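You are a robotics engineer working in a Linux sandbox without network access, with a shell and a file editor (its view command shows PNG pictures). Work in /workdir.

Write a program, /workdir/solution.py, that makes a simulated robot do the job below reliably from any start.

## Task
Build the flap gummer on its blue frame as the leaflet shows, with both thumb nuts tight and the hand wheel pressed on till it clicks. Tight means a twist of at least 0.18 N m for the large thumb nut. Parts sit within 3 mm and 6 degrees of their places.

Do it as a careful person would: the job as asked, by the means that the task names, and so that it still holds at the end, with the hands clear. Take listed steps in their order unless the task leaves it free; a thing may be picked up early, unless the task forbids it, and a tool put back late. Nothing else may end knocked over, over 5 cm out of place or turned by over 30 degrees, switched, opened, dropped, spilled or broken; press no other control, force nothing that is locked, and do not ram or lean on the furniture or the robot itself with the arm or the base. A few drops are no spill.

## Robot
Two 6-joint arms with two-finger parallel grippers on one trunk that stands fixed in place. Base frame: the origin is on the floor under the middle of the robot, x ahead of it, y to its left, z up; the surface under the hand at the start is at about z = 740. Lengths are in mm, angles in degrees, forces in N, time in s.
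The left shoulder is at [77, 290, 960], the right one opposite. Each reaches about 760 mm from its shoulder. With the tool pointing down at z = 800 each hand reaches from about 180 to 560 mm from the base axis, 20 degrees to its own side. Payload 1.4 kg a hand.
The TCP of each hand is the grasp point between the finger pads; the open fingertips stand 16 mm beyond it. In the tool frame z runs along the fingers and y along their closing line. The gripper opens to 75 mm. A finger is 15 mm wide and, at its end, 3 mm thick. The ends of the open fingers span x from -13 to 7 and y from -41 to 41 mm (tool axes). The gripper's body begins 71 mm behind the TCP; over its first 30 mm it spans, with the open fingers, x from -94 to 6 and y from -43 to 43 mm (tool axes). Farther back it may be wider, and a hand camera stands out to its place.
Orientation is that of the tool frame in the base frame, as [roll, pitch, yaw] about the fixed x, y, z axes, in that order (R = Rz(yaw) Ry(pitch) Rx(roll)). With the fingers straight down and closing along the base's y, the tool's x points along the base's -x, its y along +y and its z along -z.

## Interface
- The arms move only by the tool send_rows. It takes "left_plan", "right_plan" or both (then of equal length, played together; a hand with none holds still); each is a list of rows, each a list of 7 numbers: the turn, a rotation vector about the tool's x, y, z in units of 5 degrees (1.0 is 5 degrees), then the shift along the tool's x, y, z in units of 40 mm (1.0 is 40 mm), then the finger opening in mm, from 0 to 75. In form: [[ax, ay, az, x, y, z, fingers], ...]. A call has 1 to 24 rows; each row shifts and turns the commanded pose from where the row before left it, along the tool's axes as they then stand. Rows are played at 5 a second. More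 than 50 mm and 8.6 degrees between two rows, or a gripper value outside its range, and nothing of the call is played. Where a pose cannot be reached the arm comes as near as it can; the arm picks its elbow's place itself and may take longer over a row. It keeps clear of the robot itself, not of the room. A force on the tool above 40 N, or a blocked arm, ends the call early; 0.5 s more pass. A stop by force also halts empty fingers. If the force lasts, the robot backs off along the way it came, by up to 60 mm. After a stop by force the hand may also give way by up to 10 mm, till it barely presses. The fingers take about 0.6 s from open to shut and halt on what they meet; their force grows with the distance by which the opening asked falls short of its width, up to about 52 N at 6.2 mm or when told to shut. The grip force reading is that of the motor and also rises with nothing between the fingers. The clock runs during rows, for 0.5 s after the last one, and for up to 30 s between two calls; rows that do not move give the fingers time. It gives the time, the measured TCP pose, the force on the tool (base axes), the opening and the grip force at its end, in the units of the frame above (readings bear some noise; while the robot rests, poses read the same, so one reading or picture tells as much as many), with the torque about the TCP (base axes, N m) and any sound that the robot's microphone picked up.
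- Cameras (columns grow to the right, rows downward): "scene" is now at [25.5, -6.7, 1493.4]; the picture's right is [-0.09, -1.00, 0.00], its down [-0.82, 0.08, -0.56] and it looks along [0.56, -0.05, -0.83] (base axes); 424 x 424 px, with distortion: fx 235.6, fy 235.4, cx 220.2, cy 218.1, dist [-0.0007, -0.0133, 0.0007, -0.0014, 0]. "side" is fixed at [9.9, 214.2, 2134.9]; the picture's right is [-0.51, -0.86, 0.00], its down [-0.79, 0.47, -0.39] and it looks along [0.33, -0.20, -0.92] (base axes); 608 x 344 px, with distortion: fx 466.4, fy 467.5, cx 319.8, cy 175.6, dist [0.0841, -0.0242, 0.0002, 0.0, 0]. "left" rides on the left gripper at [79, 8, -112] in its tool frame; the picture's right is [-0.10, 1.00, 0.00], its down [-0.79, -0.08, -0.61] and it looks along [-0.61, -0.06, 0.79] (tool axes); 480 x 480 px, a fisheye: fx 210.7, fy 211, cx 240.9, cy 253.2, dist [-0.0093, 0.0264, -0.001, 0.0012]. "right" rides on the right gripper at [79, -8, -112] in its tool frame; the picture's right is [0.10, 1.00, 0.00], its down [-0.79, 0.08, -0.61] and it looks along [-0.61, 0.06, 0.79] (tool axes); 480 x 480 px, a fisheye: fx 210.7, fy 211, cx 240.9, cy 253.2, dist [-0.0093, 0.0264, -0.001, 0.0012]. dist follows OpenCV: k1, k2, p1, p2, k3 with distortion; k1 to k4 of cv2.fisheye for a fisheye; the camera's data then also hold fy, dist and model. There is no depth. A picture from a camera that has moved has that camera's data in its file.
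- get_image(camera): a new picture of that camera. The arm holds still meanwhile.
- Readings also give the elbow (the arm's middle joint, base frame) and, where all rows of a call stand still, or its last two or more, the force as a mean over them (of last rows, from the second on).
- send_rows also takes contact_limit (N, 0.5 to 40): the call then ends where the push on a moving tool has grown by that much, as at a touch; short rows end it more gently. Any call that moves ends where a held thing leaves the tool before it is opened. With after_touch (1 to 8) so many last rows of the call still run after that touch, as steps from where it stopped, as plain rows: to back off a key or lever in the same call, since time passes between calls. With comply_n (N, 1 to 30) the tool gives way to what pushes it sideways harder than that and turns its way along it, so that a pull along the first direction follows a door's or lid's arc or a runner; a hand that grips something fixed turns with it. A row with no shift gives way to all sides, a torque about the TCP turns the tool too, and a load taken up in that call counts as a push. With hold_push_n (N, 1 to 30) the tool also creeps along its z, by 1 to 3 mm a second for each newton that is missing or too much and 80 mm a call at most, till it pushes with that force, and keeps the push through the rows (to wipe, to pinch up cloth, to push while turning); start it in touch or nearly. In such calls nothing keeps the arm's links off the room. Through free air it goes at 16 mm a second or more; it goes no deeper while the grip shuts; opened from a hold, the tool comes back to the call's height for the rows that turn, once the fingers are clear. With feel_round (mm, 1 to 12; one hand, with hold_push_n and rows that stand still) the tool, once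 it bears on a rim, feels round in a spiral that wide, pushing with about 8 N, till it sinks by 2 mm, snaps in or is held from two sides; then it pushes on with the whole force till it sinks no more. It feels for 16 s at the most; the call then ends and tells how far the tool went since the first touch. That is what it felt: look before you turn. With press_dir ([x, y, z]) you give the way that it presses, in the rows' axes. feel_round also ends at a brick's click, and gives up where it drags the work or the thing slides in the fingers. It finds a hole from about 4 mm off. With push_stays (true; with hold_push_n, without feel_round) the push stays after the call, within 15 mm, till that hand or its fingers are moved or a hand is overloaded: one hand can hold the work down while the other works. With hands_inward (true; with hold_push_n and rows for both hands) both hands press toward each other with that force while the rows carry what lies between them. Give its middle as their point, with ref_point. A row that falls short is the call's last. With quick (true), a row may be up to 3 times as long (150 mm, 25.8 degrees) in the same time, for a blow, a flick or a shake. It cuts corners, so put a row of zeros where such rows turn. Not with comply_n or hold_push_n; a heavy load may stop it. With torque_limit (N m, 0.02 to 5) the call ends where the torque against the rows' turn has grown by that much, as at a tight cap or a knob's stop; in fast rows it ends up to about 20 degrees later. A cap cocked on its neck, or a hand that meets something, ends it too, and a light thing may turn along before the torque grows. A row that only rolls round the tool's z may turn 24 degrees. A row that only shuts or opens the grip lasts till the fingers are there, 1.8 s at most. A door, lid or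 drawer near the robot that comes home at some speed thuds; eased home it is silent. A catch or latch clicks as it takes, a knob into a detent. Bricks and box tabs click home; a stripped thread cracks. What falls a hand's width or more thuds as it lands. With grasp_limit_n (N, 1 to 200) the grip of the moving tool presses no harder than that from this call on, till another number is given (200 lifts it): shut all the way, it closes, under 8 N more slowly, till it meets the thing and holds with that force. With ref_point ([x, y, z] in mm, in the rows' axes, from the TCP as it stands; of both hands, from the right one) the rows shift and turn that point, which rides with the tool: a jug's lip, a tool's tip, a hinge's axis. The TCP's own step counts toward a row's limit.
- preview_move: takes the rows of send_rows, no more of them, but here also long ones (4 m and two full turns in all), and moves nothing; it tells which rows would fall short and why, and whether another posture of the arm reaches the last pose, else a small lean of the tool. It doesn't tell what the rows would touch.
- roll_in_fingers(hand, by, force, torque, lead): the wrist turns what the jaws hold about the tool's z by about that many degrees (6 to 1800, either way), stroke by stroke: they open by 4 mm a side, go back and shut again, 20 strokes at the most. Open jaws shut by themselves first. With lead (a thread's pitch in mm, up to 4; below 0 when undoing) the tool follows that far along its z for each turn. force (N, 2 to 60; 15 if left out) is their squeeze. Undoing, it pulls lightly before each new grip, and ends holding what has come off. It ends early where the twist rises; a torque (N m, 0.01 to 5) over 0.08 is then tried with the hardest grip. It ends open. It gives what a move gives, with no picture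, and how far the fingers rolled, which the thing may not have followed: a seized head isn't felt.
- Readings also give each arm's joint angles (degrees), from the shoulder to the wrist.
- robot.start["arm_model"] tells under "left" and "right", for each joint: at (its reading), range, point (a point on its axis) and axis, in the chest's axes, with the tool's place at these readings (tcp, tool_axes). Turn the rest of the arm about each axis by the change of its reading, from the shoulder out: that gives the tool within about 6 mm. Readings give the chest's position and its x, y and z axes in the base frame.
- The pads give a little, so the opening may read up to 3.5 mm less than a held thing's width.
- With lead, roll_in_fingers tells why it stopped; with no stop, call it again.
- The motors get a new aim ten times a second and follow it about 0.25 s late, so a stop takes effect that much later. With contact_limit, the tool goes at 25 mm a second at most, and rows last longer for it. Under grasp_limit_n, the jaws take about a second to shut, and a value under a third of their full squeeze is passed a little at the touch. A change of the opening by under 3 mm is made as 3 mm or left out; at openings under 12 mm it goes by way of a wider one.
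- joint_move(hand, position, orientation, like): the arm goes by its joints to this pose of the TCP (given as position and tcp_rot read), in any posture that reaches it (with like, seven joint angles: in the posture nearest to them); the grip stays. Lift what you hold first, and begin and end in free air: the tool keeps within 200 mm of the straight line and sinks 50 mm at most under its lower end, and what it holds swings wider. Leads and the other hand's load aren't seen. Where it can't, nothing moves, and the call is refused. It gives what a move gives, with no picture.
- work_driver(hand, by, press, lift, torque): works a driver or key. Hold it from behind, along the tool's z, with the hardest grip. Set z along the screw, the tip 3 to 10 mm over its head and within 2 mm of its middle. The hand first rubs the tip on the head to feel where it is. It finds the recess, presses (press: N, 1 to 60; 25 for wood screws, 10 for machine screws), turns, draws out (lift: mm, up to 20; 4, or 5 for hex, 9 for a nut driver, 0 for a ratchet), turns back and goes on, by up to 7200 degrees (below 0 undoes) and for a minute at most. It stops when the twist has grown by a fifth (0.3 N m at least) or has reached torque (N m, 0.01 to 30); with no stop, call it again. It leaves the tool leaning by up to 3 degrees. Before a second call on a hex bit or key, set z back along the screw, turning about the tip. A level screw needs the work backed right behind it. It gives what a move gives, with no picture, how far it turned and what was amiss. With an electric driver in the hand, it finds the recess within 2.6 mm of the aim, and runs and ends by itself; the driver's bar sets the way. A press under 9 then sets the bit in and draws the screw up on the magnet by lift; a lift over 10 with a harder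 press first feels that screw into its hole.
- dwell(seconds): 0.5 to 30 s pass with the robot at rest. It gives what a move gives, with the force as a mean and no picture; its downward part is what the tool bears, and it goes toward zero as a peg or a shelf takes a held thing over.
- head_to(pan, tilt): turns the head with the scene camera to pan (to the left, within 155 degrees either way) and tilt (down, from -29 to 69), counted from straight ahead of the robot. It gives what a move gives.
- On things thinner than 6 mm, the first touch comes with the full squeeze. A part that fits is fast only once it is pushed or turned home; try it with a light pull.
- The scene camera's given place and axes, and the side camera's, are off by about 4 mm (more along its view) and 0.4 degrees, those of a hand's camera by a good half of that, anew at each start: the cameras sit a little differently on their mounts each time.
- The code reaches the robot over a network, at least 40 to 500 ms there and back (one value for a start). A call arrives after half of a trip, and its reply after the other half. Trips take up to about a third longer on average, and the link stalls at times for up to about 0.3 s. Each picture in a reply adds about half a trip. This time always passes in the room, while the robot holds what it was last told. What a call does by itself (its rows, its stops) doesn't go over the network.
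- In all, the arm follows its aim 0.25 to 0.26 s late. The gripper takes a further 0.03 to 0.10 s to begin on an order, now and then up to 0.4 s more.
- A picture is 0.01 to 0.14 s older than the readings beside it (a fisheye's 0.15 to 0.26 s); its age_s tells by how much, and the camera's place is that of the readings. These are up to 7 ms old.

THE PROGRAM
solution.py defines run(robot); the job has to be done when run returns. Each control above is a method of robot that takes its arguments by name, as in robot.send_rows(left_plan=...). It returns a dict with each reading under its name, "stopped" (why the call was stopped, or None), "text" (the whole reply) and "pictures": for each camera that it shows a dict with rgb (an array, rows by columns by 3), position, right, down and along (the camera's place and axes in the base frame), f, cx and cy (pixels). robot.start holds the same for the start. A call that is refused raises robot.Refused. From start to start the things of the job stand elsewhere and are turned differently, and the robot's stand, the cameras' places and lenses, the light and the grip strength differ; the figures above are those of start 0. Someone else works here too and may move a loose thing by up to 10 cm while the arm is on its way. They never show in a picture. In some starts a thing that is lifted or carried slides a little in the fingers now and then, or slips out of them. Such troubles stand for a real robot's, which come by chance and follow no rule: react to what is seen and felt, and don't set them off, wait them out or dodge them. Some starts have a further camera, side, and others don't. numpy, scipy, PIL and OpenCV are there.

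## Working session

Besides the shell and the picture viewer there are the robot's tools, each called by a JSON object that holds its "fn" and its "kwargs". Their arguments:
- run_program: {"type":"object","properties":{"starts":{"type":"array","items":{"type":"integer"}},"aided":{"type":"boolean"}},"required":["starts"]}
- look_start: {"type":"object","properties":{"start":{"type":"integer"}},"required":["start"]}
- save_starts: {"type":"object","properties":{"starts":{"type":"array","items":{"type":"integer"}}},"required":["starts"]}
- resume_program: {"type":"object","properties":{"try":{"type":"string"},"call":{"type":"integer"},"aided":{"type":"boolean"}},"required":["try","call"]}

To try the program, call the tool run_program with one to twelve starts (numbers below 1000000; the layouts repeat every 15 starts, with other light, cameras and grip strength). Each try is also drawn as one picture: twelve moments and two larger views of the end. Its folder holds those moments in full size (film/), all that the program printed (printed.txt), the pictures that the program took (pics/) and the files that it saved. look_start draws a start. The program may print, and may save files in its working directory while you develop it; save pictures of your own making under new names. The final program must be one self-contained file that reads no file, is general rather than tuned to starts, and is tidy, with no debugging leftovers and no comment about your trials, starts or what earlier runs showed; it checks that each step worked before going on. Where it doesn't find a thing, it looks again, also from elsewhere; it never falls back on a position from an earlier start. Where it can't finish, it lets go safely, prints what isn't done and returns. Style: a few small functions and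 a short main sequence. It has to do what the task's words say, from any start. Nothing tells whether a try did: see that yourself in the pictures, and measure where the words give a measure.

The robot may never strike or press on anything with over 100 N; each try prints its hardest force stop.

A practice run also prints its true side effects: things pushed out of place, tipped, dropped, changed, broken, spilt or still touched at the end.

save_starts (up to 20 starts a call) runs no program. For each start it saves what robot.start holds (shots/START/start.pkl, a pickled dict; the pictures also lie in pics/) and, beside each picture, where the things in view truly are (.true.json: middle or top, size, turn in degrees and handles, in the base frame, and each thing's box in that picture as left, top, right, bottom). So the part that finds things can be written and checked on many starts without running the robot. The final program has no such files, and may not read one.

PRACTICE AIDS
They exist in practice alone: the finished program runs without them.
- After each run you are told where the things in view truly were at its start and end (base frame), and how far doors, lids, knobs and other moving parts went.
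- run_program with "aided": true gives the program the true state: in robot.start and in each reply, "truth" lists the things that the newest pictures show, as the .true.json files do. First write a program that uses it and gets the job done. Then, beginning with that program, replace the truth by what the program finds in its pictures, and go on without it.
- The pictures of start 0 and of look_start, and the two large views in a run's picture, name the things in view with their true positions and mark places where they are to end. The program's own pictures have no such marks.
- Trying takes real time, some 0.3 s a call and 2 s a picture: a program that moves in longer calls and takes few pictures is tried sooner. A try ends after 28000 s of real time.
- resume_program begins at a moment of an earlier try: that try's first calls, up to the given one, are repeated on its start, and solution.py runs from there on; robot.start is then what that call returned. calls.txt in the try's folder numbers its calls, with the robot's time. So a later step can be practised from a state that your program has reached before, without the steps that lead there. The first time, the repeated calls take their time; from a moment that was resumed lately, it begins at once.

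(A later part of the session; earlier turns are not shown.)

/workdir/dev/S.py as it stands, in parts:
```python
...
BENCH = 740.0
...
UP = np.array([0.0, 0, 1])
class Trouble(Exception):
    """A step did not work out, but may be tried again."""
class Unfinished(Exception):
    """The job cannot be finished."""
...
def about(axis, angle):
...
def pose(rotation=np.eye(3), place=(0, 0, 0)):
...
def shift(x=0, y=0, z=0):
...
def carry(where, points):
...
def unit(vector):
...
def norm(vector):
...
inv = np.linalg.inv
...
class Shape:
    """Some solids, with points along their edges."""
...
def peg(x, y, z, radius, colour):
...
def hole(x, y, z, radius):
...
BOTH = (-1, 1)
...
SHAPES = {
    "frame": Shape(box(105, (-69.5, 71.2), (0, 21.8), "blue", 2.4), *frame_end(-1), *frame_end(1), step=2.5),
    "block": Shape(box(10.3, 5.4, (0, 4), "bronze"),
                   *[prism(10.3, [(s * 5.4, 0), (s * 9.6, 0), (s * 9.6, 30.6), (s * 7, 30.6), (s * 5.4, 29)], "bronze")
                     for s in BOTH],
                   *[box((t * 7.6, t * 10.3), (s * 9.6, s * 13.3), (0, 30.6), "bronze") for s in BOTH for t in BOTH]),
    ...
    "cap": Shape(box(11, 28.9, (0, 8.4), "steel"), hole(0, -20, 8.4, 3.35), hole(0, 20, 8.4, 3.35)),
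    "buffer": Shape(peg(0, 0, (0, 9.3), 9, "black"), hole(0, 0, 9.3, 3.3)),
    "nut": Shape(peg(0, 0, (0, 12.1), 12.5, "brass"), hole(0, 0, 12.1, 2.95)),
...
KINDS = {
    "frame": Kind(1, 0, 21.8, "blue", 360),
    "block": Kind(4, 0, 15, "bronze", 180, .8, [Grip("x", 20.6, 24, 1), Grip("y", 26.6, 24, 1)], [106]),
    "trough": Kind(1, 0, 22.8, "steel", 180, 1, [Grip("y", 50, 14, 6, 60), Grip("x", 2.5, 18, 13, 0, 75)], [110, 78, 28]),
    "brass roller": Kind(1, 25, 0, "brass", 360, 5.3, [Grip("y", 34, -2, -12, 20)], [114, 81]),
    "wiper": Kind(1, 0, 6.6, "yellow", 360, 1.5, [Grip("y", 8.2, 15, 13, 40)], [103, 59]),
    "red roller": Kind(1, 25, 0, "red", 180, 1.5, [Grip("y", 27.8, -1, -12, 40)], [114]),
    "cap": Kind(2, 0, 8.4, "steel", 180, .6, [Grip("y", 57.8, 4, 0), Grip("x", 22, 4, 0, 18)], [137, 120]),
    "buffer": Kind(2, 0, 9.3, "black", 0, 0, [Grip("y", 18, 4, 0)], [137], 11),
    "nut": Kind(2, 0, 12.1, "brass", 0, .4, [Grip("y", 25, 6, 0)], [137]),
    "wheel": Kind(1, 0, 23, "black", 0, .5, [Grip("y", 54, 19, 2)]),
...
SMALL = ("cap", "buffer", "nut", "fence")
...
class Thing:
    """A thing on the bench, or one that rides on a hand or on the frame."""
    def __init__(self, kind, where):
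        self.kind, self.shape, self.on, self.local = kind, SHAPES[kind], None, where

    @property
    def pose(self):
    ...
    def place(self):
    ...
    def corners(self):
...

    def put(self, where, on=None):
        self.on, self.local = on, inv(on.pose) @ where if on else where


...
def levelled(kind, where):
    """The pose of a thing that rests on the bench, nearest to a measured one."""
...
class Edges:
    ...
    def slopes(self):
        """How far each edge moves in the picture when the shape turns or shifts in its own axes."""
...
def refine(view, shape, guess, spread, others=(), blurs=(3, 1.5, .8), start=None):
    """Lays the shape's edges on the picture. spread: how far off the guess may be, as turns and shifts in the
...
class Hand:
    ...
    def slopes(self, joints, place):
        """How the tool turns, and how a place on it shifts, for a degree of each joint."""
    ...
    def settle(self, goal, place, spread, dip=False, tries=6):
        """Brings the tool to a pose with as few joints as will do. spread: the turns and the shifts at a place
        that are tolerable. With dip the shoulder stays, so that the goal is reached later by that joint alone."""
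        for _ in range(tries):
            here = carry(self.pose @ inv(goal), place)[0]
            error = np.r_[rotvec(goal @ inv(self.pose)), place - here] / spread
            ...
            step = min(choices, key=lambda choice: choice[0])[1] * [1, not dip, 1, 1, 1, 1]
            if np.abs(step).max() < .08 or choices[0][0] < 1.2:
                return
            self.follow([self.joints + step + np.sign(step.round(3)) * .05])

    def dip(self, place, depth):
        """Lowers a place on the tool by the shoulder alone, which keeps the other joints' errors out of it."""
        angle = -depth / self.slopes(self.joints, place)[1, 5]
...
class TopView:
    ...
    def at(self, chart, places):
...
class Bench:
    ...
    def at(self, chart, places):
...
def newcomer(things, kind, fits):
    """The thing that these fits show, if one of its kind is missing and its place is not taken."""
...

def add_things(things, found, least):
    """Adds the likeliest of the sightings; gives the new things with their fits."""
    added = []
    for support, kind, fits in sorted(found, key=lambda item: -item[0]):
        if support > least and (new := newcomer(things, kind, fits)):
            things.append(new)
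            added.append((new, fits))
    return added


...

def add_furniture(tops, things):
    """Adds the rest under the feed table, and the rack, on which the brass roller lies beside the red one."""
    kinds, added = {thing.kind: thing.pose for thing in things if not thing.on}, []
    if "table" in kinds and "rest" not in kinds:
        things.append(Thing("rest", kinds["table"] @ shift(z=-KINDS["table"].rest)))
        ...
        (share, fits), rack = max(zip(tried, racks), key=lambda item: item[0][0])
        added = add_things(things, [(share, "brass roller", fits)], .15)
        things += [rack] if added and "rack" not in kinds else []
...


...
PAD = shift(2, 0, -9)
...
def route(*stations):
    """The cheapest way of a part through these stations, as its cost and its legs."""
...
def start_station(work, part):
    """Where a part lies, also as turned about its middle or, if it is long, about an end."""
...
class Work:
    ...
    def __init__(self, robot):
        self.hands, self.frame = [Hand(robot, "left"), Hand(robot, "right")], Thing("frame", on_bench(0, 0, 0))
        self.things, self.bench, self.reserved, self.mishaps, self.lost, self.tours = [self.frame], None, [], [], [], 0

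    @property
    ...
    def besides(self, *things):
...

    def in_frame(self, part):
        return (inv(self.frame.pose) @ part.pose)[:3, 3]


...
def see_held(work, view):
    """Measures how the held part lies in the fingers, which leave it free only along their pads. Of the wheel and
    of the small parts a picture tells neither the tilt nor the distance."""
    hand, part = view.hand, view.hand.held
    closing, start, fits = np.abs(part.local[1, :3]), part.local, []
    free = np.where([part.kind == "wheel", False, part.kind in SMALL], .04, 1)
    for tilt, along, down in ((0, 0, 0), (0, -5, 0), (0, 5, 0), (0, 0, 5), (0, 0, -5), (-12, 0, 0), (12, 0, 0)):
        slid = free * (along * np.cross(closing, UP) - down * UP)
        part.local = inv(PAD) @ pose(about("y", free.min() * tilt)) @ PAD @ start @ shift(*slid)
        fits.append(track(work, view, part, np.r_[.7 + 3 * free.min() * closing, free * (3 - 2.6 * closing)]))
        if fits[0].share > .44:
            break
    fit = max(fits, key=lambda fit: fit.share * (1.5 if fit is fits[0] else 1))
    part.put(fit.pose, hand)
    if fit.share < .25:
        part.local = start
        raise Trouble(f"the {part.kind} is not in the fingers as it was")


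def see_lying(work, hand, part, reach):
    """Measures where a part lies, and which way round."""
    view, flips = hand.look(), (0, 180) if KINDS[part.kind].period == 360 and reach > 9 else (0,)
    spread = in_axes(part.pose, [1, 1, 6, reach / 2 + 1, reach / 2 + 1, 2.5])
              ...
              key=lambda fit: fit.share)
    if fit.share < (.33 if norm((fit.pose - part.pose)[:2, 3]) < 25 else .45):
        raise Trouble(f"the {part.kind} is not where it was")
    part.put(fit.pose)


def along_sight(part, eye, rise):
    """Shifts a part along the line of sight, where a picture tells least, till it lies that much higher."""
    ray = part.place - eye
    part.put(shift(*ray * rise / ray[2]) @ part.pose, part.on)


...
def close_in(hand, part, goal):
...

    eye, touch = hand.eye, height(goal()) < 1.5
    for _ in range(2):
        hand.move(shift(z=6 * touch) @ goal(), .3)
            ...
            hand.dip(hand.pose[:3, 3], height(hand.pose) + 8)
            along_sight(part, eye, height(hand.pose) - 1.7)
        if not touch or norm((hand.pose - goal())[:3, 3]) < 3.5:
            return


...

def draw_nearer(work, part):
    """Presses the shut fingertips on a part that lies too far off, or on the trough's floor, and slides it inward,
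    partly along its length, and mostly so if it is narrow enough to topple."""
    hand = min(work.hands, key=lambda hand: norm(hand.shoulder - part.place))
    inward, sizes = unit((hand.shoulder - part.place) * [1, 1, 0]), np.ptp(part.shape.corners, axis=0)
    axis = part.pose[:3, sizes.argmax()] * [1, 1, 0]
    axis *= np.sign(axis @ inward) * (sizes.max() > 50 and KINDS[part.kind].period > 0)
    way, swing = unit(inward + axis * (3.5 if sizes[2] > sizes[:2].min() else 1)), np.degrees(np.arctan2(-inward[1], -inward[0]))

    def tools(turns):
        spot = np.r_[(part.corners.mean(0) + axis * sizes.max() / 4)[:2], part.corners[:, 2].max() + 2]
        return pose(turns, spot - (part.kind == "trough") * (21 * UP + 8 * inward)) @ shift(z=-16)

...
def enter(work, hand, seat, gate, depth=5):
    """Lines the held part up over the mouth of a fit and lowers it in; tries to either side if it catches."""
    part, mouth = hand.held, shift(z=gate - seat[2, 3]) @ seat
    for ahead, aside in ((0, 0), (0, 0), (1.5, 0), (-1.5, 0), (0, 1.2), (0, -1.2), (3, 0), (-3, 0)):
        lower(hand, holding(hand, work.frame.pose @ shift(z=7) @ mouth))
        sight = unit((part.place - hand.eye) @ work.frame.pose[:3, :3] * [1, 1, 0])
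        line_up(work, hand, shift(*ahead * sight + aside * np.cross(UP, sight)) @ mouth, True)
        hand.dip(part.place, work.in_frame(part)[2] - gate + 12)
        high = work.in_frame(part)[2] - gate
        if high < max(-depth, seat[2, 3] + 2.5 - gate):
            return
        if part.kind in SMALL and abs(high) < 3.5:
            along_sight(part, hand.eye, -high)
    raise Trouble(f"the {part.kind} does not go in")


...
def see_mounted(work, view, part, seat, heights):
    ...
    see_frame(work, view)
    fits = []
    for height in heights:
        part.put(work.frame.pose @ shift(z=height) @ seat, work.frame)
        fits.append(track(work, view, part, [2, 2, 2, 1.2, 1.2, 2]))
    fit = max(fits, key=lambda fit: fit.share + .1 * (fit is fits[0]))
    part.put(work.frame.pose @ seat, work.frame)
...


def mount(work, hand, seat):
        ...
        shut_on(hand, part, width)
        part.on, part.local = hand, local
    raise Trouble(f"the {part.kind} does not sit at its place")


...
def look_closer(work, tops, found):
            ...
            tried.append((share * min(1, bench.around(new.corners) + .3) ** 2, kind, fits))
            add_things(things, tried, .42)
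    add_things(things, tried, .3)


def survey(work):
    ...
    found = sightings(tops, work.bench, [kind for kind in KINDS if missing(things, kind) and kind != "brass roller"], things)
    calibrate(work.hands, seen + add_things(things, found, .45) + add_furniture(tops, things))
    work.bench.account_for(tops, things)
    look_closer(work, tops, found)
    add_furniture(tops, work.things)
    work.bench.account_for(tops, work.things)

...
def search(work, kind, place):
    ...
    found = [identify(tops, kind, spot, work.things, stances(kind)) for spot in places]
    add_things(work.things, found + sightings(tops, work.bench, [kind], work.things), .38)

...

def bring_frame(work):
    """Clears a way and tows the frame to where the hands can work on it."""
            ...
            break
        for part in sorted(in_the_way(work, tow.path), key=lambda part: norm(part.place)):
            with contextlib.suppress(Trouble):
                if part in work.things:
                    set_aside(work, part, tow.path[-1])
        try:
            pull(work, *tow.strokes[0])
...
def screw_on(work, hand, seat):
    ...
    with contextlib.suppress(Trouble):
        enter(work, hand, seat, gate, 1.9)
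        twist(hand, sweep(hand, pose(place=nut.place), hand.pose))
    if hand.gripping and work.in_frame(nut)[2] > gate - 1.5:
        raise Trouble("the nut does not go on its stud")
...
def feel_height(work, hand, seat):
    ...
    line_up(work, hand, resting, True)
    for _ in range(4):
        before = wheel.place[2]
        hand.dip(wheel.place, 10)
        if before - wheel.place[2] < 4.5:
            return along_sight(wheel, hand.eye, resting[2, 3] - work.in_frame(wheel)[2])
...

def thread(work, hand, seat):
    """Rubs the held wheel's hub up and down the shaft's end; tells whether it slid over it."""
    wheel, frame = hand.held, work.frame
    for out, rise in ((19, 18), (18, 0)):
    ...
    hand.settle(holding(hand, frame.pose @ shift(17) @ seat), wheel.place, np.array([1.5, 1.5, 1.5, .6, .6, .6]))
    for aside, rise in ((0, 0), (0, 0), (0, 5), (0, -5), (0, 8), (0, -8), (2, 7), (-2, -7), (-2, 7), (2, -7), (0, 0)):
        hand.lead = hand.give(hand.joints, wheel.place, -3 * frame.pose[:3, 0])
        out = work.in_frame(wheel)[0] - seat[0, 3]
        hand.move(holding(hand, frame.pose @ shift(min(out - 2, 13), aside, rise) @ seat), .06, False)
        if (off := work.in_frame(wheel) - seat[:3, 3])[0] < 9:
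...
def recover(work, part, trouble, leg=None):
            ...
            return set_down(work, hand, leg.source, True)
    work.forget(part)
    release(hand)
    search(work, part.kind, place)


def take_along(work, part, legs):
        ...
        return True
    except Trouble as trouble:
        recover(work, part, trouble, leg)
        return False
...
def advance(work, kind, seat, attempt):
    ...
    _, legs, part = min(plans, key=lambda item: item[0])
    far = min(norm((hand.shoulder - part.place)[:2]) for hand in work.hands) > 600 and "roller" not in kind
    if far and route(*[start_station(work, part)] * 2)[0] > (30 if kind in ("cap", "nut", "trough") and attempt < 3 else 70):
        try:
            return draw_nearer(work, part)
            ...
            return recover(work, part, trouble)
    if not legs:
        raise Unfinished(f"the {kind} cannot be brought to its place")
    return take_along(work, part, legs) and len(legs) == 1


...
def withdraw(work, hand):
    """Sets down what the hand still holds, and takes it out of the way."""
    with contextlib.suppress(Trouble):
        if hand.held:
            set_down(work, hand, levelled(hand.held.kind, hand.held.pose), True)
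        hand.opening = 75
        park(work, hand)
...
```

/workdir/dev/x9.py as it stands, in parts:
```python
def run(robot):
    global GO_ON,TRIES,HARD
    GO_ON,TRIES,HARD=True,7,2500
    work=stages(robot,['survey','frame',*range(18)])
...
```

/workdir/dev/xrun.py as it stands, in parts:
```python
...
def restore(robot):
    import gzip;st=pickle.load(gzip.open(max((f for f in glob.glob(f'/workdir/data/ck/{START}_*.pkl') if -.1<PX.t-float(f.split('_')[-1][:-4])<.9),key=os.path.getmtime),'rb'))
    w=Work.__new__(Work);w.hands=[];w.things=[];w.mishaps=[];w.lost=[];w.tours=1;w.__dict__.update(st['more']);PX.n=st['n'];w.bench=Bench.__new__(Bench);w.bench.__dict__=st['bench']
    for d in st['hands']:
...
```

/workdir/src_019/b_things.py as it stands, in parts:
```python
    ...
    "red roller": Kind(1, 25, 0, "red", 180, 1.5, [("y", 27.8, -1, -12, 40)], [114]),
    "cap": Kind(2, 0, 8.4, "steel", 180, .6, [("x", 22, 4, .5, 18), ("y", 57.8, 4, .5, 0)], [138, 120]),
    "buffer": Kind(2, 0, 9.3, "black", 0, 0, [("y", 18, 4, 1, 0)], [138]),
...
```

```bash
cd /workdir; grep -l REFUSED runs/*/log.txt | wc -l; grep -h REFUSED runs/02*/log.txt | cut -c1-200 | awk '{print $4,$5,$6,$7,$8,$9,$10,$11,$12,$13,$14}' | sort | uniq -c | sort -rn | head -5
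cat > /tmp/e1.py <<'EOF'
from ed import sub
sub('b_shapes.py','hole(0, 0, 9.3, 3.3))','peg(0, 0, (9, 9.4), 3.3, "steel"))')
sub('b_things.py',
'[114, 81])','[114, 85])','40)], [114])','40)], [118])','[137, 120]','[138, 120]','[137], 11','[138], 11','0)], [137])','0)], [138.7])',
'''        self.kind, self.shape, self.on, self.local = kind, SHAPES[kind], None, where
''','''        self.kind, self.shape = kind, SHAPES[kind]
        self.put(where)
''',
'''    def put(self, where, on=None):
        self.on, self.local = on, inv(on.pose) @ where if on else where
''','''    def put(self, where, on=None, anchored=True):
        """Notes the thing's pose. Later measurements are drawn toward the last one that was anchored."""
        self.on, self.local = on, inv(on.pose) @ where if on else where
        self.anchor = self.local if anchored else self.anchor
''')
sub('d_arm.py',
'''        that are tolerable. With dip the shoulder stays, so that the goal is reached later by that joint alone."""
        for _ in range(tries):
''','''        that are tolerable. With dip the shoulder only keeps the height, and the goal is reached later by that joint alone."""
        level = carry(self.pose @ inv(goal), place)[0, 2]
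        for _ in range(tries):
''',
'''            if np.abs(step).max() < .08 or choices[0][0] < 1.2:
                return
''','''            if np.abs(step).max() < .08 or choices[0][0] < 1.2:
                return
            rises = slopes[:, 5] * spread[5]
            if dip and abs(drift := here[2] + step @ rises - level) > 4:
                step[1] = -drift / rises[1]
''')
sub('g_handling.py',
'''        self.things, self.bench, self.reserved, self.mishaps, self.lost, self.tours = [self.frame], None, [], [], [], 0
''','''        self.things, self.bench, self.tours = [self.frame], None, 0
        self.reserved, self.mishaps, self.lost, self.doubted = [], [], [], []
''',
'''    def in_frame(self, part):''','''    def trust(self, part):
        """Less than 1 where such a part was thought to lie before, and could not be taken."""
        return max(.5, .75 ** sum(kind == part.kind and norm(place - part.place) < 30 for kind, place in self.doubted))

    def in_frame(self, part):''',
'''    """Measures how the held part lies in the fingers, which leave it free only along their pads. Of the wheel and
    of the small parts a picture tells neither the tilt nor the distance."""
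''','''    """Measures how the held part lies in the fingers, which leave it free only along their pads. It is taken to have
    slipped only if that explains the picture much better. Of the wheel and of the small parts a picture tells neither
    the tilt nor the distance."""
''',
'''    for tilt, along, down in ((0, 0, 0), (0, -5, 0), (0, 5, 0), (0, 0, 5), (0, 0, -5), (-12, 0, 0), (12, 0, 0)):
        slid = free * (along * np.cross(closing, UP) - down * UP)
        part.local = inv(PAD) @ pose(about("y", free.min() * tilt)) @ PAD @ start @ shift(*slid)
        fits.append(track(work, view, part, np.r_[.7 + 3 * free.min() * closing, free * (3 - 2.6 * closing)]))
        if fits[0].share > .44:
            break
    fit = max(fits, key=lambda fit: fit.share * (1.5 if fit is fits[0] else 1))
    part.put(fit.pose, hand)
    if fit.share < .25:
        part.local = start
        raise Trouble(f"the {part.kind} is not in the fingers as it was")
''','''    tilting = .2 if part.kind == "wiper" else .7 + .5 * free.min()
    spread = np.r_[np.where(closing > .7, tilting, .7), free * np.where(closing > .7, .4, [3, 3, 1.5])]
    slips = [(0, 0, 0), (0, -5, 0), (0, 5, 0), (0, 0, 5), *[(s * tilt, 0, 0) for tilt in (6, 12, 19) for s in BOTH]]
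    for tilt, along, down in slips[:None if free.min() == 1 else 4]:
        slid = free * (along * np.cross(closing, UP) - down * UP)
        part.local = inv(PAD) @ pose(about("y", tilt)) @ PAD @ start @ shift(*slid)
        fits.append(track(work, view, part, spread, guess=None if fits else hand.pose @ part.anchor))
        if fits[0].share > .55:
            break
    fit, part.local = max(fits, key=lambda fit: fit.share * (1.3 if fit is fits[0] else 1)), start
    if fit.share < .25:
        raise Trouble(f"the {part.kind} is not in the fingers as it was")
    part.put(fit.pose, hand, fit is not fits[0])
''',
'''    """Measures where a part lies, and which way round."""
''','''    """Measures where a part lies, and which way round. Small and round parts are easily mistaken, so they have to
    show clearly, unless they have been found there again and again."""
''',
'''    if fit.share < (.33 if norm((fit.pose - part.pose)[:2, 3]) < 25 else .45):
''','''    wary = reach and part.kind in (*SMALL, "wheel") and work.trust(part) > .6
    if fit.share < (.48 if wary else .33 if norm((fit.pose - part.pose)[:2, 3]) < 25 else .45):
''',
'''    """Shifts a part along the line of sight, where a picture tells least, till it lies that much higher."""
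    ray = part.place - eye
    part.put(shift(*ray * rise / ray[2]) @ part.pose, part.on)
''','''    """Shifts a part till it lies that much higher, mostly along the line of sight, where a picture tells least."""
    ray = unit(part.place - eye)
    way = 25 * ray[2] * ray + UP
    part.put(shift(*way * rise / way[2]) @ part.pose, part.on)
''',
'''    eye, touch = hand.eye, height(goal()) < 1.5
''','''    bottom = carry(levelled(part.kind, part.pose), part.shape.corners)[:, 2].min()
    eye, touch = hand.eye, height(goal()) < 1.5 and bottom < BENCH + 2
''',
'''            along_sight(part, eye, height(hand.pose) - 1.7)
        if not touch or norm((hand.pose - goal())[:3, 3]) < 3.5:
''','''            if height(hand.pose) > 9:
                raise Trouble(f"the fingers do not get down beside the {part.kind}")
            along_sight(part, eye, height(hand.pose) - 2.2)
        if not touch or norm((hand.pose - goal())[:3, 3]) < 4:
''',
'''    """Lines the held part up over the mouth of a fit and lowers it in; tries to either side if it catches."""
    part, mouth = hand.held, shift(z=gate - seat[2, 3]) @ seat
    for ahead, aside in ((0, 0), (0, 0), (1.5, 0), (-1.5, 0), (0, 1.2), (0, -1.2), (3, 0), (-3, 0)):
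        lower(hand, holding(hand, work.frame.pose @ shift(z=7) @ mouth))
        sight = unit((part.place - hand.eye) @ work.frame.pose[:3, :3] * [1, 1, 0])
        line_up(work, hand, shift(*ahead * sight + aside * np.cross(UP, sight)) @ mouth, True)
        hand.dip(part.place, work.in_frame(part)[2] - gate + 12)
        high = work.in_frame(part)[2] - gate
        if high < max(-depth, seat[2, 3] + 2.5 - gate):
            return
        if part.kind in SMALL and abs(high) < 3.5:
            along_sight(part, hand.eye, -high)
''','''    """Lines the held part up over the mouth of a fit and lowers it in. If it catches, the likeliest place that is
    left is tried; the camera errs most along its line of sight. A catch turns the wiper in the fingers."""
    part, mouth, missed = hand.held, shift(z=gate - seat[2, 3]) @ seat, []
    offs = np.mgrid[-4:4.1:.25, -4:4.1:.25, 0:1].reshape(3, -1).T
    for _ in range(12 if part.kind in SMALL else 2 if part.kind == "wiper" else 4):
        lower(hand, holding(hand, work.frame.pose @ shift(z=8) @ mouth))
        sight = unit((part.place - hand.eye) @ work.frame.pose[:3, :3] * [1, 1, 0])
        odds = (1 + (offs @ sight / 2) ** 2 + (offs @ np.cross(UP, sight) / 1.3) ** 2) ** -1.5
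        for miss in missed:
            odds *= 1 - .8 * np.exp(-(norm(offs - miss) / 1.5) ** 2)
        line_up(work, hand, shift(*offs[odds.argmax()]) @ mouth, True)
        hand.dip(part.place, work.in_frame(part)[2] - gate + 13)
        high = work.in_frame(part)[2] - gate
        if high < max(-depth, seat[2, 3] + 2.5 - gate):
            return
        if part.kind in SMALL and 2 - depth < high < 6.5:
            along_sight(part, hand.eye, -high)
        missed.append((work.in_frame(part) - mouth[:3, 3]) * [1, 1, 0])
''',
'''    fits = []
    for height in heights:
        part.put(work.frame.pose @ shift(z=height) @ seat, work.frame)
        fits.append(track(work, view, part, [2, 2, 2, 1.2, 1.2, 2]))
''','''    fits, tilts = [], np.where([KINDS[part.kind].period == 0, part.kind in SMALL], .3, 2)
    for height in heights:
        part.put(work.frame.pose @ shift(z=height) @ seat, work.frame)
        fits.append(track(work, view, part, [*tilts, 2, 1.2, 1.2, 2]))
''',
'''        part.on, part.local = hand, local
''','''        part.put(hand.pose @ local, hand)
''',
'''    """Presses the shut fingertips on a part that lies too far off, or on the trough's floor, and slides it inward,
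    partly along its length, and mostly so if it is narrow enough to topple."""
    hand = min(work.hands, key=lambda hand: norm(hand.shoulder - part.place))
    inward, sizes = unit((hand.shoulder - part.place) * [1, 1, 0]), np.ptp(part.shape.corners, axis=0)
    axis = part.pose[:3, sizes.argmax()] * [1, 1, 0]
    axis *= np.sign(axis @ inward) * (sizes.max() > 50 and KINDS[part.kind].period > 0)
    way, swing = unit(inward + axis * (3.5 if sizes[2] > sizes[:2].min() else 1)), np.degrees(np.arctan2(-inward[1], -inward[0]))

    def tools(turns):
        spot = np.r_[(part.corners.mean(0) + axis * sizes.max() / 4)[:2], part.corners[:, 2].max() + 2]
''','''    """Presses the shut fingertips on a part that cannot be gripped where it lies, or on the trough's floor, and
    slides it away."""
    hand = min(work.hands, key=lambda hand: norm(hand.shoulder - part.place))
    inward = unit((hand.shoulder - part.place) * [1, 1, 0])
    way, handle = sliding_way(work, part, inward * (1 if reach_of(work, part) > 600 else .2))
    swing = np.degrees(np.arctan2(-inward[1], -inward[0]))

    def tools(turns):
        spot = np.r_[(part.corners.mean(0) + handle)[:2], part.corners[:, 2].max() + 2]
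''',
'''def draw_nearer(work, part):''','''def reach_of(work, part):
    return min(norm((hand.shoulder - part.place)[:2]) for hand in work.hands)


def sliding_way(work, part, wish):
    """The direction in which to slide a part, and where to press it, from its middle: into free room, partly along
    its length, and mostly so if it is narrow enough to topple."""
    sizes, ways = np.ptp(part.shape.corners, axis=0), about("z", np.arange(0, 360, 5))[:, :, 0]
    axis = part.pose[:3, sizes.argmax()] * [1, 1, 0] * (sizes.max() > 50 and KINDS[part.kind].period > 0)
    room = work.bench.room([thing.corners for thing in work.besides(part)])
    free = sum(work.bench.at(room, carry(part.pose, part.shape.points) + far * ways[:, None]).min(1).clip(0, 12) for far in (25, 60))
    way = ways[(ways @ wish + np.abs(ways @ axis) * (3.5 if sizes[2] > sizes[:2].min() else 1) + free / 12).argmax()]
    return way, axis * np.sign(axis @ way) * sizes.max() / 4


def draw_nearer(work, part):''')
sub('j_fasten.py',
'gate, 1.9)','gate, 2.4)','> gate - 1.5:','> gate - 1.4:',
'''def thread(work, hand, seat):
    """Rubs the held wheel's hub up and down the shaft's end; tells whether it slid over it."""
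''','''def thread(work, hand, seat):
    """Rubs the held wheel's hub up and down the shaft's end; tells whether it slid over it."""
''',
'''    for aside, rise in ((0, 0), (0, 0), (0, 5), (0, -5), (0, 8), (0, -8), (2, 7), (-2, -7), (-2, 7), (2, -7), (0, 0)):
''','''    for rise in (0, 0, 5, -5, 8, -8, 0):
''',
'shift(min(out - 2, 13), aside, rise)','shift(min(out - 2, 13), 0, rise)',
'''    for _ in range(4):
        with contextlib.suppress(Trouble):
            feel_height(work, hand, seat)
            if thread(work, hand, seat) and push_home(''','''    for attempt, aside in enumerate((0, -2, 2, 0, -3.5, 3.5, -1, 1, -5, 5)):
        with contextlib.suppress(Trouble):
            if attempt % 3 == 0:
                feel_height(work, hand, seat)
            if thread(work, hand, shift(y=aside) @ seat) and push_home(''')
sub('e_finding.py',
'''def add_things(things, found, least):
    """Adds the likeliest of the sightings; gives the new things with their fits."""
    added = []
    for support, kind, fits in sorted(found, key=lambda item: -item[0]):
        if support > least and (new := newcomer(things, kind, fits)):
            things.append(new)
''','''def add_things(work, found, least):
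    """Adds the likeliest of the sightings; gives the new things with their fits."""
    added, found = [], [(support * work.trust(Thing(kind, fits[0].pose)), kind, fits) for support, kind, fits in found if fits]
    for support, kind, fits in sorted(found, key=lambda item: -item[0]):
        if support > least and (new := newcomer(work.things, kind, fits)):
            work.things.append(new)
''',
'def add_furniture(tops, things):','def add_furniture(work, tops):',
'''    kinds, added = {thing.kind: thing.pose for thing in things if not thing.on}, []
''','''    things, added = work.things, []
    kinds = {thing.kind: thing.pose for thing in things if not thing.on}
''',
'add_things(things, [(share','add_things(work, [(share')
sub('h_survey.py',
'add_things(things, tried, .42)','add_things(work, tried, .42)','add_things(things, tried, .3)','add_things(work, tried, .3)',
'add_things(things, found, .45) + add_furniture(tops, things)','add_things(work, found, .45) + add_furniture(work, tops)',
'add_furniture(tops, work.things)','add_furniture(work, tops)','add_things(work.things, found +','add_things(work, found +')
sub('k_main.py',
'''    work.forget(part)
    release(hand)
''','''    work.forget(part)
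    work.doubted.append((part.kind, place))
    release(hand)
''',
'''    far = min(norm((hand.shoulder - part.place)[:2]) for hand in work.hands) > 600 and "roller" not in kind
    if far and route(*[start_station(work, part)] * 2)[0] > (30 if kind in ("cap", "nut", "trough") and attempt < 3 else 70):
''','''    fussy = reach_of(work, part) > 600 and kind in ("cap", "nut", "trough") and attempt < 3
    if "roller" not in kind and route(*[start_station(work, part)] * 2)[0] > (30 if fussy else 70):
''',
'''    if not legs:
        raise Unfinished(f"the {kind} cannot be brought to its place")
''','''    if not legs:
        clear_way(work, [work.frame.pose])
        return take_stock(work, kind)
''',
'''    except Trouble as trouble:
        recover(work, part, trouble, leg)''','''    except (Trouble, leg.hand.robot.Refused) as trouble:
        recover(work, part, trouble, leg)''',
'''    """Sets down what the hand still holds, and takes it out of the way."""
    with contextlib.suppress(Trouble):
        if hand.held:
            set_down(work, hand, levelled(hand.held.kind, hand.held.pose), True)
''','''    """Opens a hand and takes it out of the way."""
    with contextlib.suppress(Trouble):
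        if hand.opening == 0:
            release(hand)
''')
sub('i_frame.py',
'''def bring_frame(work):''','''def clear_way(work, path):
    """Sets aside the loose parts that lie on this path of the frame, or beside its end."""
    for part in sorted(in_the_way(work, path), key=lambda part: norm(part.place)):
        with contextlib.suppress(Trouble):
            if part in work.things:
                set_aside(work, part, path[-1])


def bring_frame(work):''',
'''        for part in sorted(in_the_way(work, tow.path), key=lambda part: norm(part.place)):
            with contextlib.suppress(Trouble):
                if part in work.things:
                    set_aside(work, part, tow.path[-1])
        try:''','''        clear_way(work, tow.path)
        try:''')
sub('dev/xrun.py','w.lost=[];w.tours=1','w.lost=[];w.doubted=[];w.tours=1')
sub('dev/x9.py','True,7,2500','True,8,3800')
EOF
./py /tmp/e1.py && dev/mk.sh dev/xrun.py dev/x9.py && echo ok; grep -n "add_things\|add_furniture" src/*.py dev/*.py | grep -v "^dev/S.py" | cut -c1-120
```

```text
0
ok
src/e_finding.py:265:def add_things(work, found, least):
src/e_finding.py:279:def add_furniture(work, tops):
src/e_finding.py:290:        added = add_things(work, [(share, "brass roller", fits)], .15)
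src/h_survey.py:50:            add_things(work, tried, .42)
src/h_survey.py:51:    add_things(work, tried, .3)
src/h_survey.py:66:    calibrate(work.hands, seen + add_things(work, found, .45) + add_furniture(work, tops))
src/h_survey.py:69:    add_furniture(work, tops)
src/h_survey.py:88:    add_things(work, found + sightings(tops, work.bench, [kind], work.things), .38)
```

```bash
cd /workdir; ls dev; cat dev/show.py | head -40; cat dev/shares.py
```

```text
S.py
__pycache__
arm.py
base.py
ck.py
dips.py
e1.py
e2.py
e3.py
e4.py
ed.py
entries.py
heldset.py
heldtest.py
heldvar.py
lay.py
lg.sh
m_frame.py
m_frame2.py
m_grip.py
m_grip2.py
m_kin.py
m_long.py
m_long2.py
m_scene.py
m_scene2.py
m_scene3.py
mk.sh
mkworld.py
mtools.py
near.py
nl.sh
off.py
ov.sh
path.py
replay.py
shares.py
show.py
stack.py
sv.sh
t_bias.py
t_dips.py
t_err.py
t_f.py
t_l.py
t_mosaic.py
t_near.py
t_palm.py
t_plan.py
t_reach.py
t_rest.py
t_site.py
t_slip.py
t_survey.py
t_sv2.py
t_tow.py
t_truecal.py
t_truecal2.py
t_truecal3.py
tools.py
vis.py
vis0.py
x1.py
x2.py
x3.py
x4.py
x5.py
x6.py
x7.py
x8.py
x9.py
xlib.py
xrun.py
zoom.py
zs.py
# show.py RUN n... : overlays of the fits at these calls -> /tmp/o.png ; env C=0 no crop, K=kind
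from replay import *
import sys,json,os
def looks(run):
    D=calls(run);pics=sorted((f for f in glob.glob(f'/workdir/runs/{run}/pics/*.png') if not os.path.basename(f).startswith('000')),key=lambda f:int(os.path.basename(f).split('_')[0]))
    L=[d for d in D if d[0]=='look'];pics=pics[len(pics)-len(L):] if len(pics)>len(L) else pics
    return D,{l[1]:(l,p) for l,p in zip(L,pics)}
def mkview(l,p,H={}):
    c=json.load(open(p[:-4]+'.json'));c['rgb']=cv2.imread(p)[...,::-1];c.setdefault('f',c.get('fx'));h=fake(l[2],l[6]);h.joints,h.gap,h.offsets=l[3:6];return View(c,h)
if __name__=='__main__':
    D,L=looks(sys.argv[1]);ims=[];size=int(os.environ.get('S',480))
    for n in map(int,sys.argv[2:]):
        n=max(k for k in L if k<=n);v=mkview(*L[n]);F={d[7]:d for d in sorted((d for d in D if d[0]=='fit' and d[1]==n and d[7]==os.environ.get('K',d[7])),key=lambda d:d[10])}
        im=overlay(v,[(SHAPES[k],d[9],[Thing(*t) for t in d[12]]) for k,d in F.items()],size/480,os.environ.get('C','1')=='1',size).copy();cv2.putText(im,str(n),(5,20),0,.7,(255,255,0),2);ims.append(im)
    save('/tmp/o.png',grid(ims,int(os.environ.get('G',3))))
import re,sys,glob,collections
R=collections.defaultdict(dict)
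for f in sorted(sum((glob.glob(f'/workdir/runs/{p}_*/log.txt') for p in sys.argv[1:]),[])):
    s=f.split('/')[-2]
    for l in open(f):
        m=re.match(r'\[ *(\d+) +[\d.]+\] +fit (\w+(?: roller)?) ([\d.]+) moved .* z (-?[\d.]+)',l)
        if m and m[2]!='frame':
            k=(s[:3]+'_'+s[9:],int(m[1]));R[m[2]][k]=max(R[m[2]].get(k,(0,0)),(float(m[3]),float(m[4])))
for k,d in R.items():
    v=sorted((x,kk) for kk,x in d.items())
    print(k,len(v),'median',v[len(v)//2][0][0],' '.join(f'{x[0]:.2f}/z{x[1]:.0f}@{kk[0]}:{kk[1]}' for x,kk in v if x[0]<.53)[:900])
```

```bash
cd /workdir
cat > /tmp/t1.py <<'EOF'
from show import *
import S
old=Shape(peg(0, 0, (0, 9.3), 9, "black"), hole(0, 0, 9.3, 3.3));new=S.SHAPES['buffer']
for run in sorted(glob.glob('/workdir/runs/023_*')):
    run=os.path.basename(run);D,L=looks(run);out=[]
    for d in D:
        if d[0]=='fit' and d[7]=='buffer' and d[9][2,3]<750 and d[1] in L:
            v=mkview(*L[d[1]]);r=[]
            for sh in (old,new):
                try: f=refine(v,sh,d[9],np.array(d[11],float).clip(.01),[Thing(*t) for t in d[12]]);r.append(f.share)
                except Trouble: r.append(0)
            out.append('%.2f>%.2f'%tuple(r))
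    print(run,' '.join(out))
EOF
./py /tmp/t1.py; cat dev/t_sv2.py | head -40; cat dev/sv.sh
```

```text
023_start45 0.86>0.85 0.80>0.80 0.85>0.84 0.75>0.77 0.78>0.79 0.68>0.73 0.85>0.85 0.76>0.75 0.82>0.82 0.76>0.74
023_start46 0.86>0.84 0.85>0.84 0.85>0.83 0.81>0.80 0.87>0.87 0.88>0.87
023_start48 0.85>0.84 0.83>0.83 0.87>0.87 0.84>0.86
023_start50 0.84>0.82 0.82>0.81 0.79>0.78 0.80>0.78 0.00>0.00 0.00>0.00 0.58>0.57 0.56>0.63
023_start51 0.84>0.84 0.83>0.82 0.83>0.83 0.76>0.74 0.82>0.81 0.75>0.76
023_start55 0.81>0.82 0.00>0.00 0.00>0.00
023_start56 0.84>0.83 0.86>0.85 0.88>0.87 0.82>0.81 0.85>0.85 0.79>0.78 0.77>0.80 0.82>0.82
023_start57 0.77>0.77 0.75>0.73 0.86>0.84 0.86>0.84 0.83>0.81 0.79>0.77 0.73>0.76 0.54>0.60
023_start58 0.88>0.87 0.82>0.81 0.83>0.82 0.82>0.81 0.87>0.86 0.83>0.82
023_start64 0.70>0.72 0.75>0.75 0.80>0.79 0.74>0.74
# offline survey on a run's recorded pictures: t_sv2.py RUN...
from show import *
import S,resource,sys
def replay(run):
    D,L=looks(run);ns=sorted(L);H={};V=[]
    wn=[d for d in D if d[0]=='world'][0]
    for n in ns:
        if n>wn[1]: break
        l,p=L[n];h=H.setdefault(l[2],fake(l[2],l[6]));h.joints,h.gap=l[3:5];h.shoulder=np.array([60,300*h.side,960])
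        V.append((l,p))
    def view(l,p):
        c=json.load(open(p[:-4]+'.json'));c['rgb']=cv2.imread(p)[...,::-1];c.setdefault('f',c.get('fx'));h=H[l[2]];h.joints,h.gap=l[3:5];return View(c,h)
    w=Work.__new__(Work);w.hands=[H['left'],H['right']];w.frame=Thing('frame',on_bench(0,0,0));w.things=[w.frame];w.disturbed=False
    it=iter(V[:24]);S.glance=lambda *a:view(*next(it));asked=[]
    def look_at(w,place):
        asked.append(place[:2].round());c=[(norm((H[l[2]].tool_at(l[3])[:3,3]-place)[:2]),i) for i,(l,p) in enumerate(V[24:])]
        return [view(*V[24+i]) for d,i in sorted(c)[:2] if d<230]
    S.look_at=look_at;survey(w);return w,wn[2],asked
if __name__=='__main__':
  for run in sys.argv[1:]:
    t0=time.process_time()
    if os.environ.get('P'):
        import cProfile,pstats;pr=cProfile.Profile();w,old,asked=pr.runcall(replay,run);pstats.Stats(pr).sort_stats('cumtime').print_stats(22)
    else: w,old,asked=replay(run)
    bad=[(t.kind,t.place.round()) for t in w.things if min([norm(t.place-p[:3,3]) for k,p,_ in old if k==t.kind]+[99])>8]
    print(run,'cpu %.0f'%(time.process_time()-t0),'MB',resource.getrusage(0).ru_maxrss//1000,len(w.things),'differ',bad,'looks',len(asked),flush=True)
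cd /workdir; dev/mk.sh; export OMP_NUM_THREADS=1 OPENBLAS_NUM_THREADS=1; (./py dev/t_survey.py 15 16 17 19 20 > /tmp/s1 2>&1 &  ./py dev/t_survey.py 22 24 26 27 29 > /tmp/s2 2>&1; wait); cat /tmp/s1 /tmp/s2 | sed 's/np.float64//g; s/\([0-9]\.[0-9][0-9]\)[0-9]*/\1/g'
```

```bash
cd /workdir; sed -i 's/w.disturbed=False/w.disturbed=False;w.doubted=[];w.lost=[];w.mishaps=[];w.tours=0/' dev/t_sv2.py; export OMP_NUM_THREADS=1 OPENBLAS_NUM_THREADS=1; (./py dev/t_sv2.py 023_start46 2>&1 | tail -3 &) ; cat dev/ck.py; cat > /tmp/t2.py <<'EOF'
from ck import *
import glob
w=load_ck('50_1955.8');w.doubted=[]
for p in w.loose:
    hand = min(w.hands, key=lambda hand: norm(hand.shoulder - p.place));inward = unit((hand.shoulder - p.place) * [1, 1, 0])
    print(p.kind,p.place.round(),round(reach_of(w,p)),inward.round(2),[x.round(2) for x in sliding_way(w,p,inward)],route(*[start_station(w, p)] * 2)[0],w.trust(p))
print([p.kind for p in in_the_way(w,[w.frame.pose])])
EOF
./py /tmp/t2.py; sleep 45
```

```text
from off import *
import os
import gzip
def load_ck(name):
    st=pickle.load(gzip.open(f'/workdir/data/ck/{name}.pkl','rb'))
    w=Work.__new__(Work);w.hands=[];w.things=[];w.mishaps=[];w.tours=1;w.__dict__.update(st['more']);w.bench=Bench.__new__(Bench);w.bench.__dict__=st['bench']
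    for d in st['hands']:
        h=Hand.__new__(Hand);h.__dict__.update(d);h.held=None;w.hands.append(h)
    for k,local,on in st['things']:
        t=Thing(k,local);w.things.append(t);w.frame=w.things[0]
        if on: t.on=w.frame
    return w
def yawof(p): return np.r_[p[:2,3],np.degrees(np.arctan2(p[1,0],p[0,0]))].round()
def showleg(l): return f"{l.hand.name[0]} w{l.grasp.width} t{np.degrees(np.arccos(-l.grasp.tool[2,2])):.0f} c{l.grasp.cost:.0f} {l.source[:2,3].round()}>{l.target[:2,3].round()}"
nut [ 553. -183.  740.] 507 [-0.97 -0.23  0.  ] [array([-0.34, -0.94,  0.  ]), array([ 0., -0.,  0.])] inf 1.0
fence [ 365. -226.  740.] 314 [-0.97 -0.24  0.  ] [array([-0.5 , -0.87,  0.  ]), array([ -6.89, -10.91,   0.  ])] 9.15373714499901 1.0
fence [ 559. -408.  740.] 511 [-0.98  0.21  0.  ] [array([-0.82, -0.57,  0.  ]), array([-8.99, -9.25,  0.  ])] 9.158804095288794 1.0
table [ 696. -376.  754.] 640 [-0.99  0.12  0.  ] [array([-0.82,  0.57,  0.  ]), array([-18.96,  35.17,   0.  ])] 40.75955359638609 1.0
wheel [ 563. -303.  740.] 503 [-1.    0.01  0.  ] [array([-1.,  0.,  0.]), array([ 0., -0.,  0.])] 8.943639287920675 1.0
['nut']
```

```bash
cd /workdir; export OMP_NUM_THREADS=1 OPENBLAS_NUM_THREADS=1; timeout 300 ./py dev/t_sv2.py 023_start46 2>&1 | tail -3
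```

```text
023_start46 cpu 45 MB 329 21 differ [] looks 1
```

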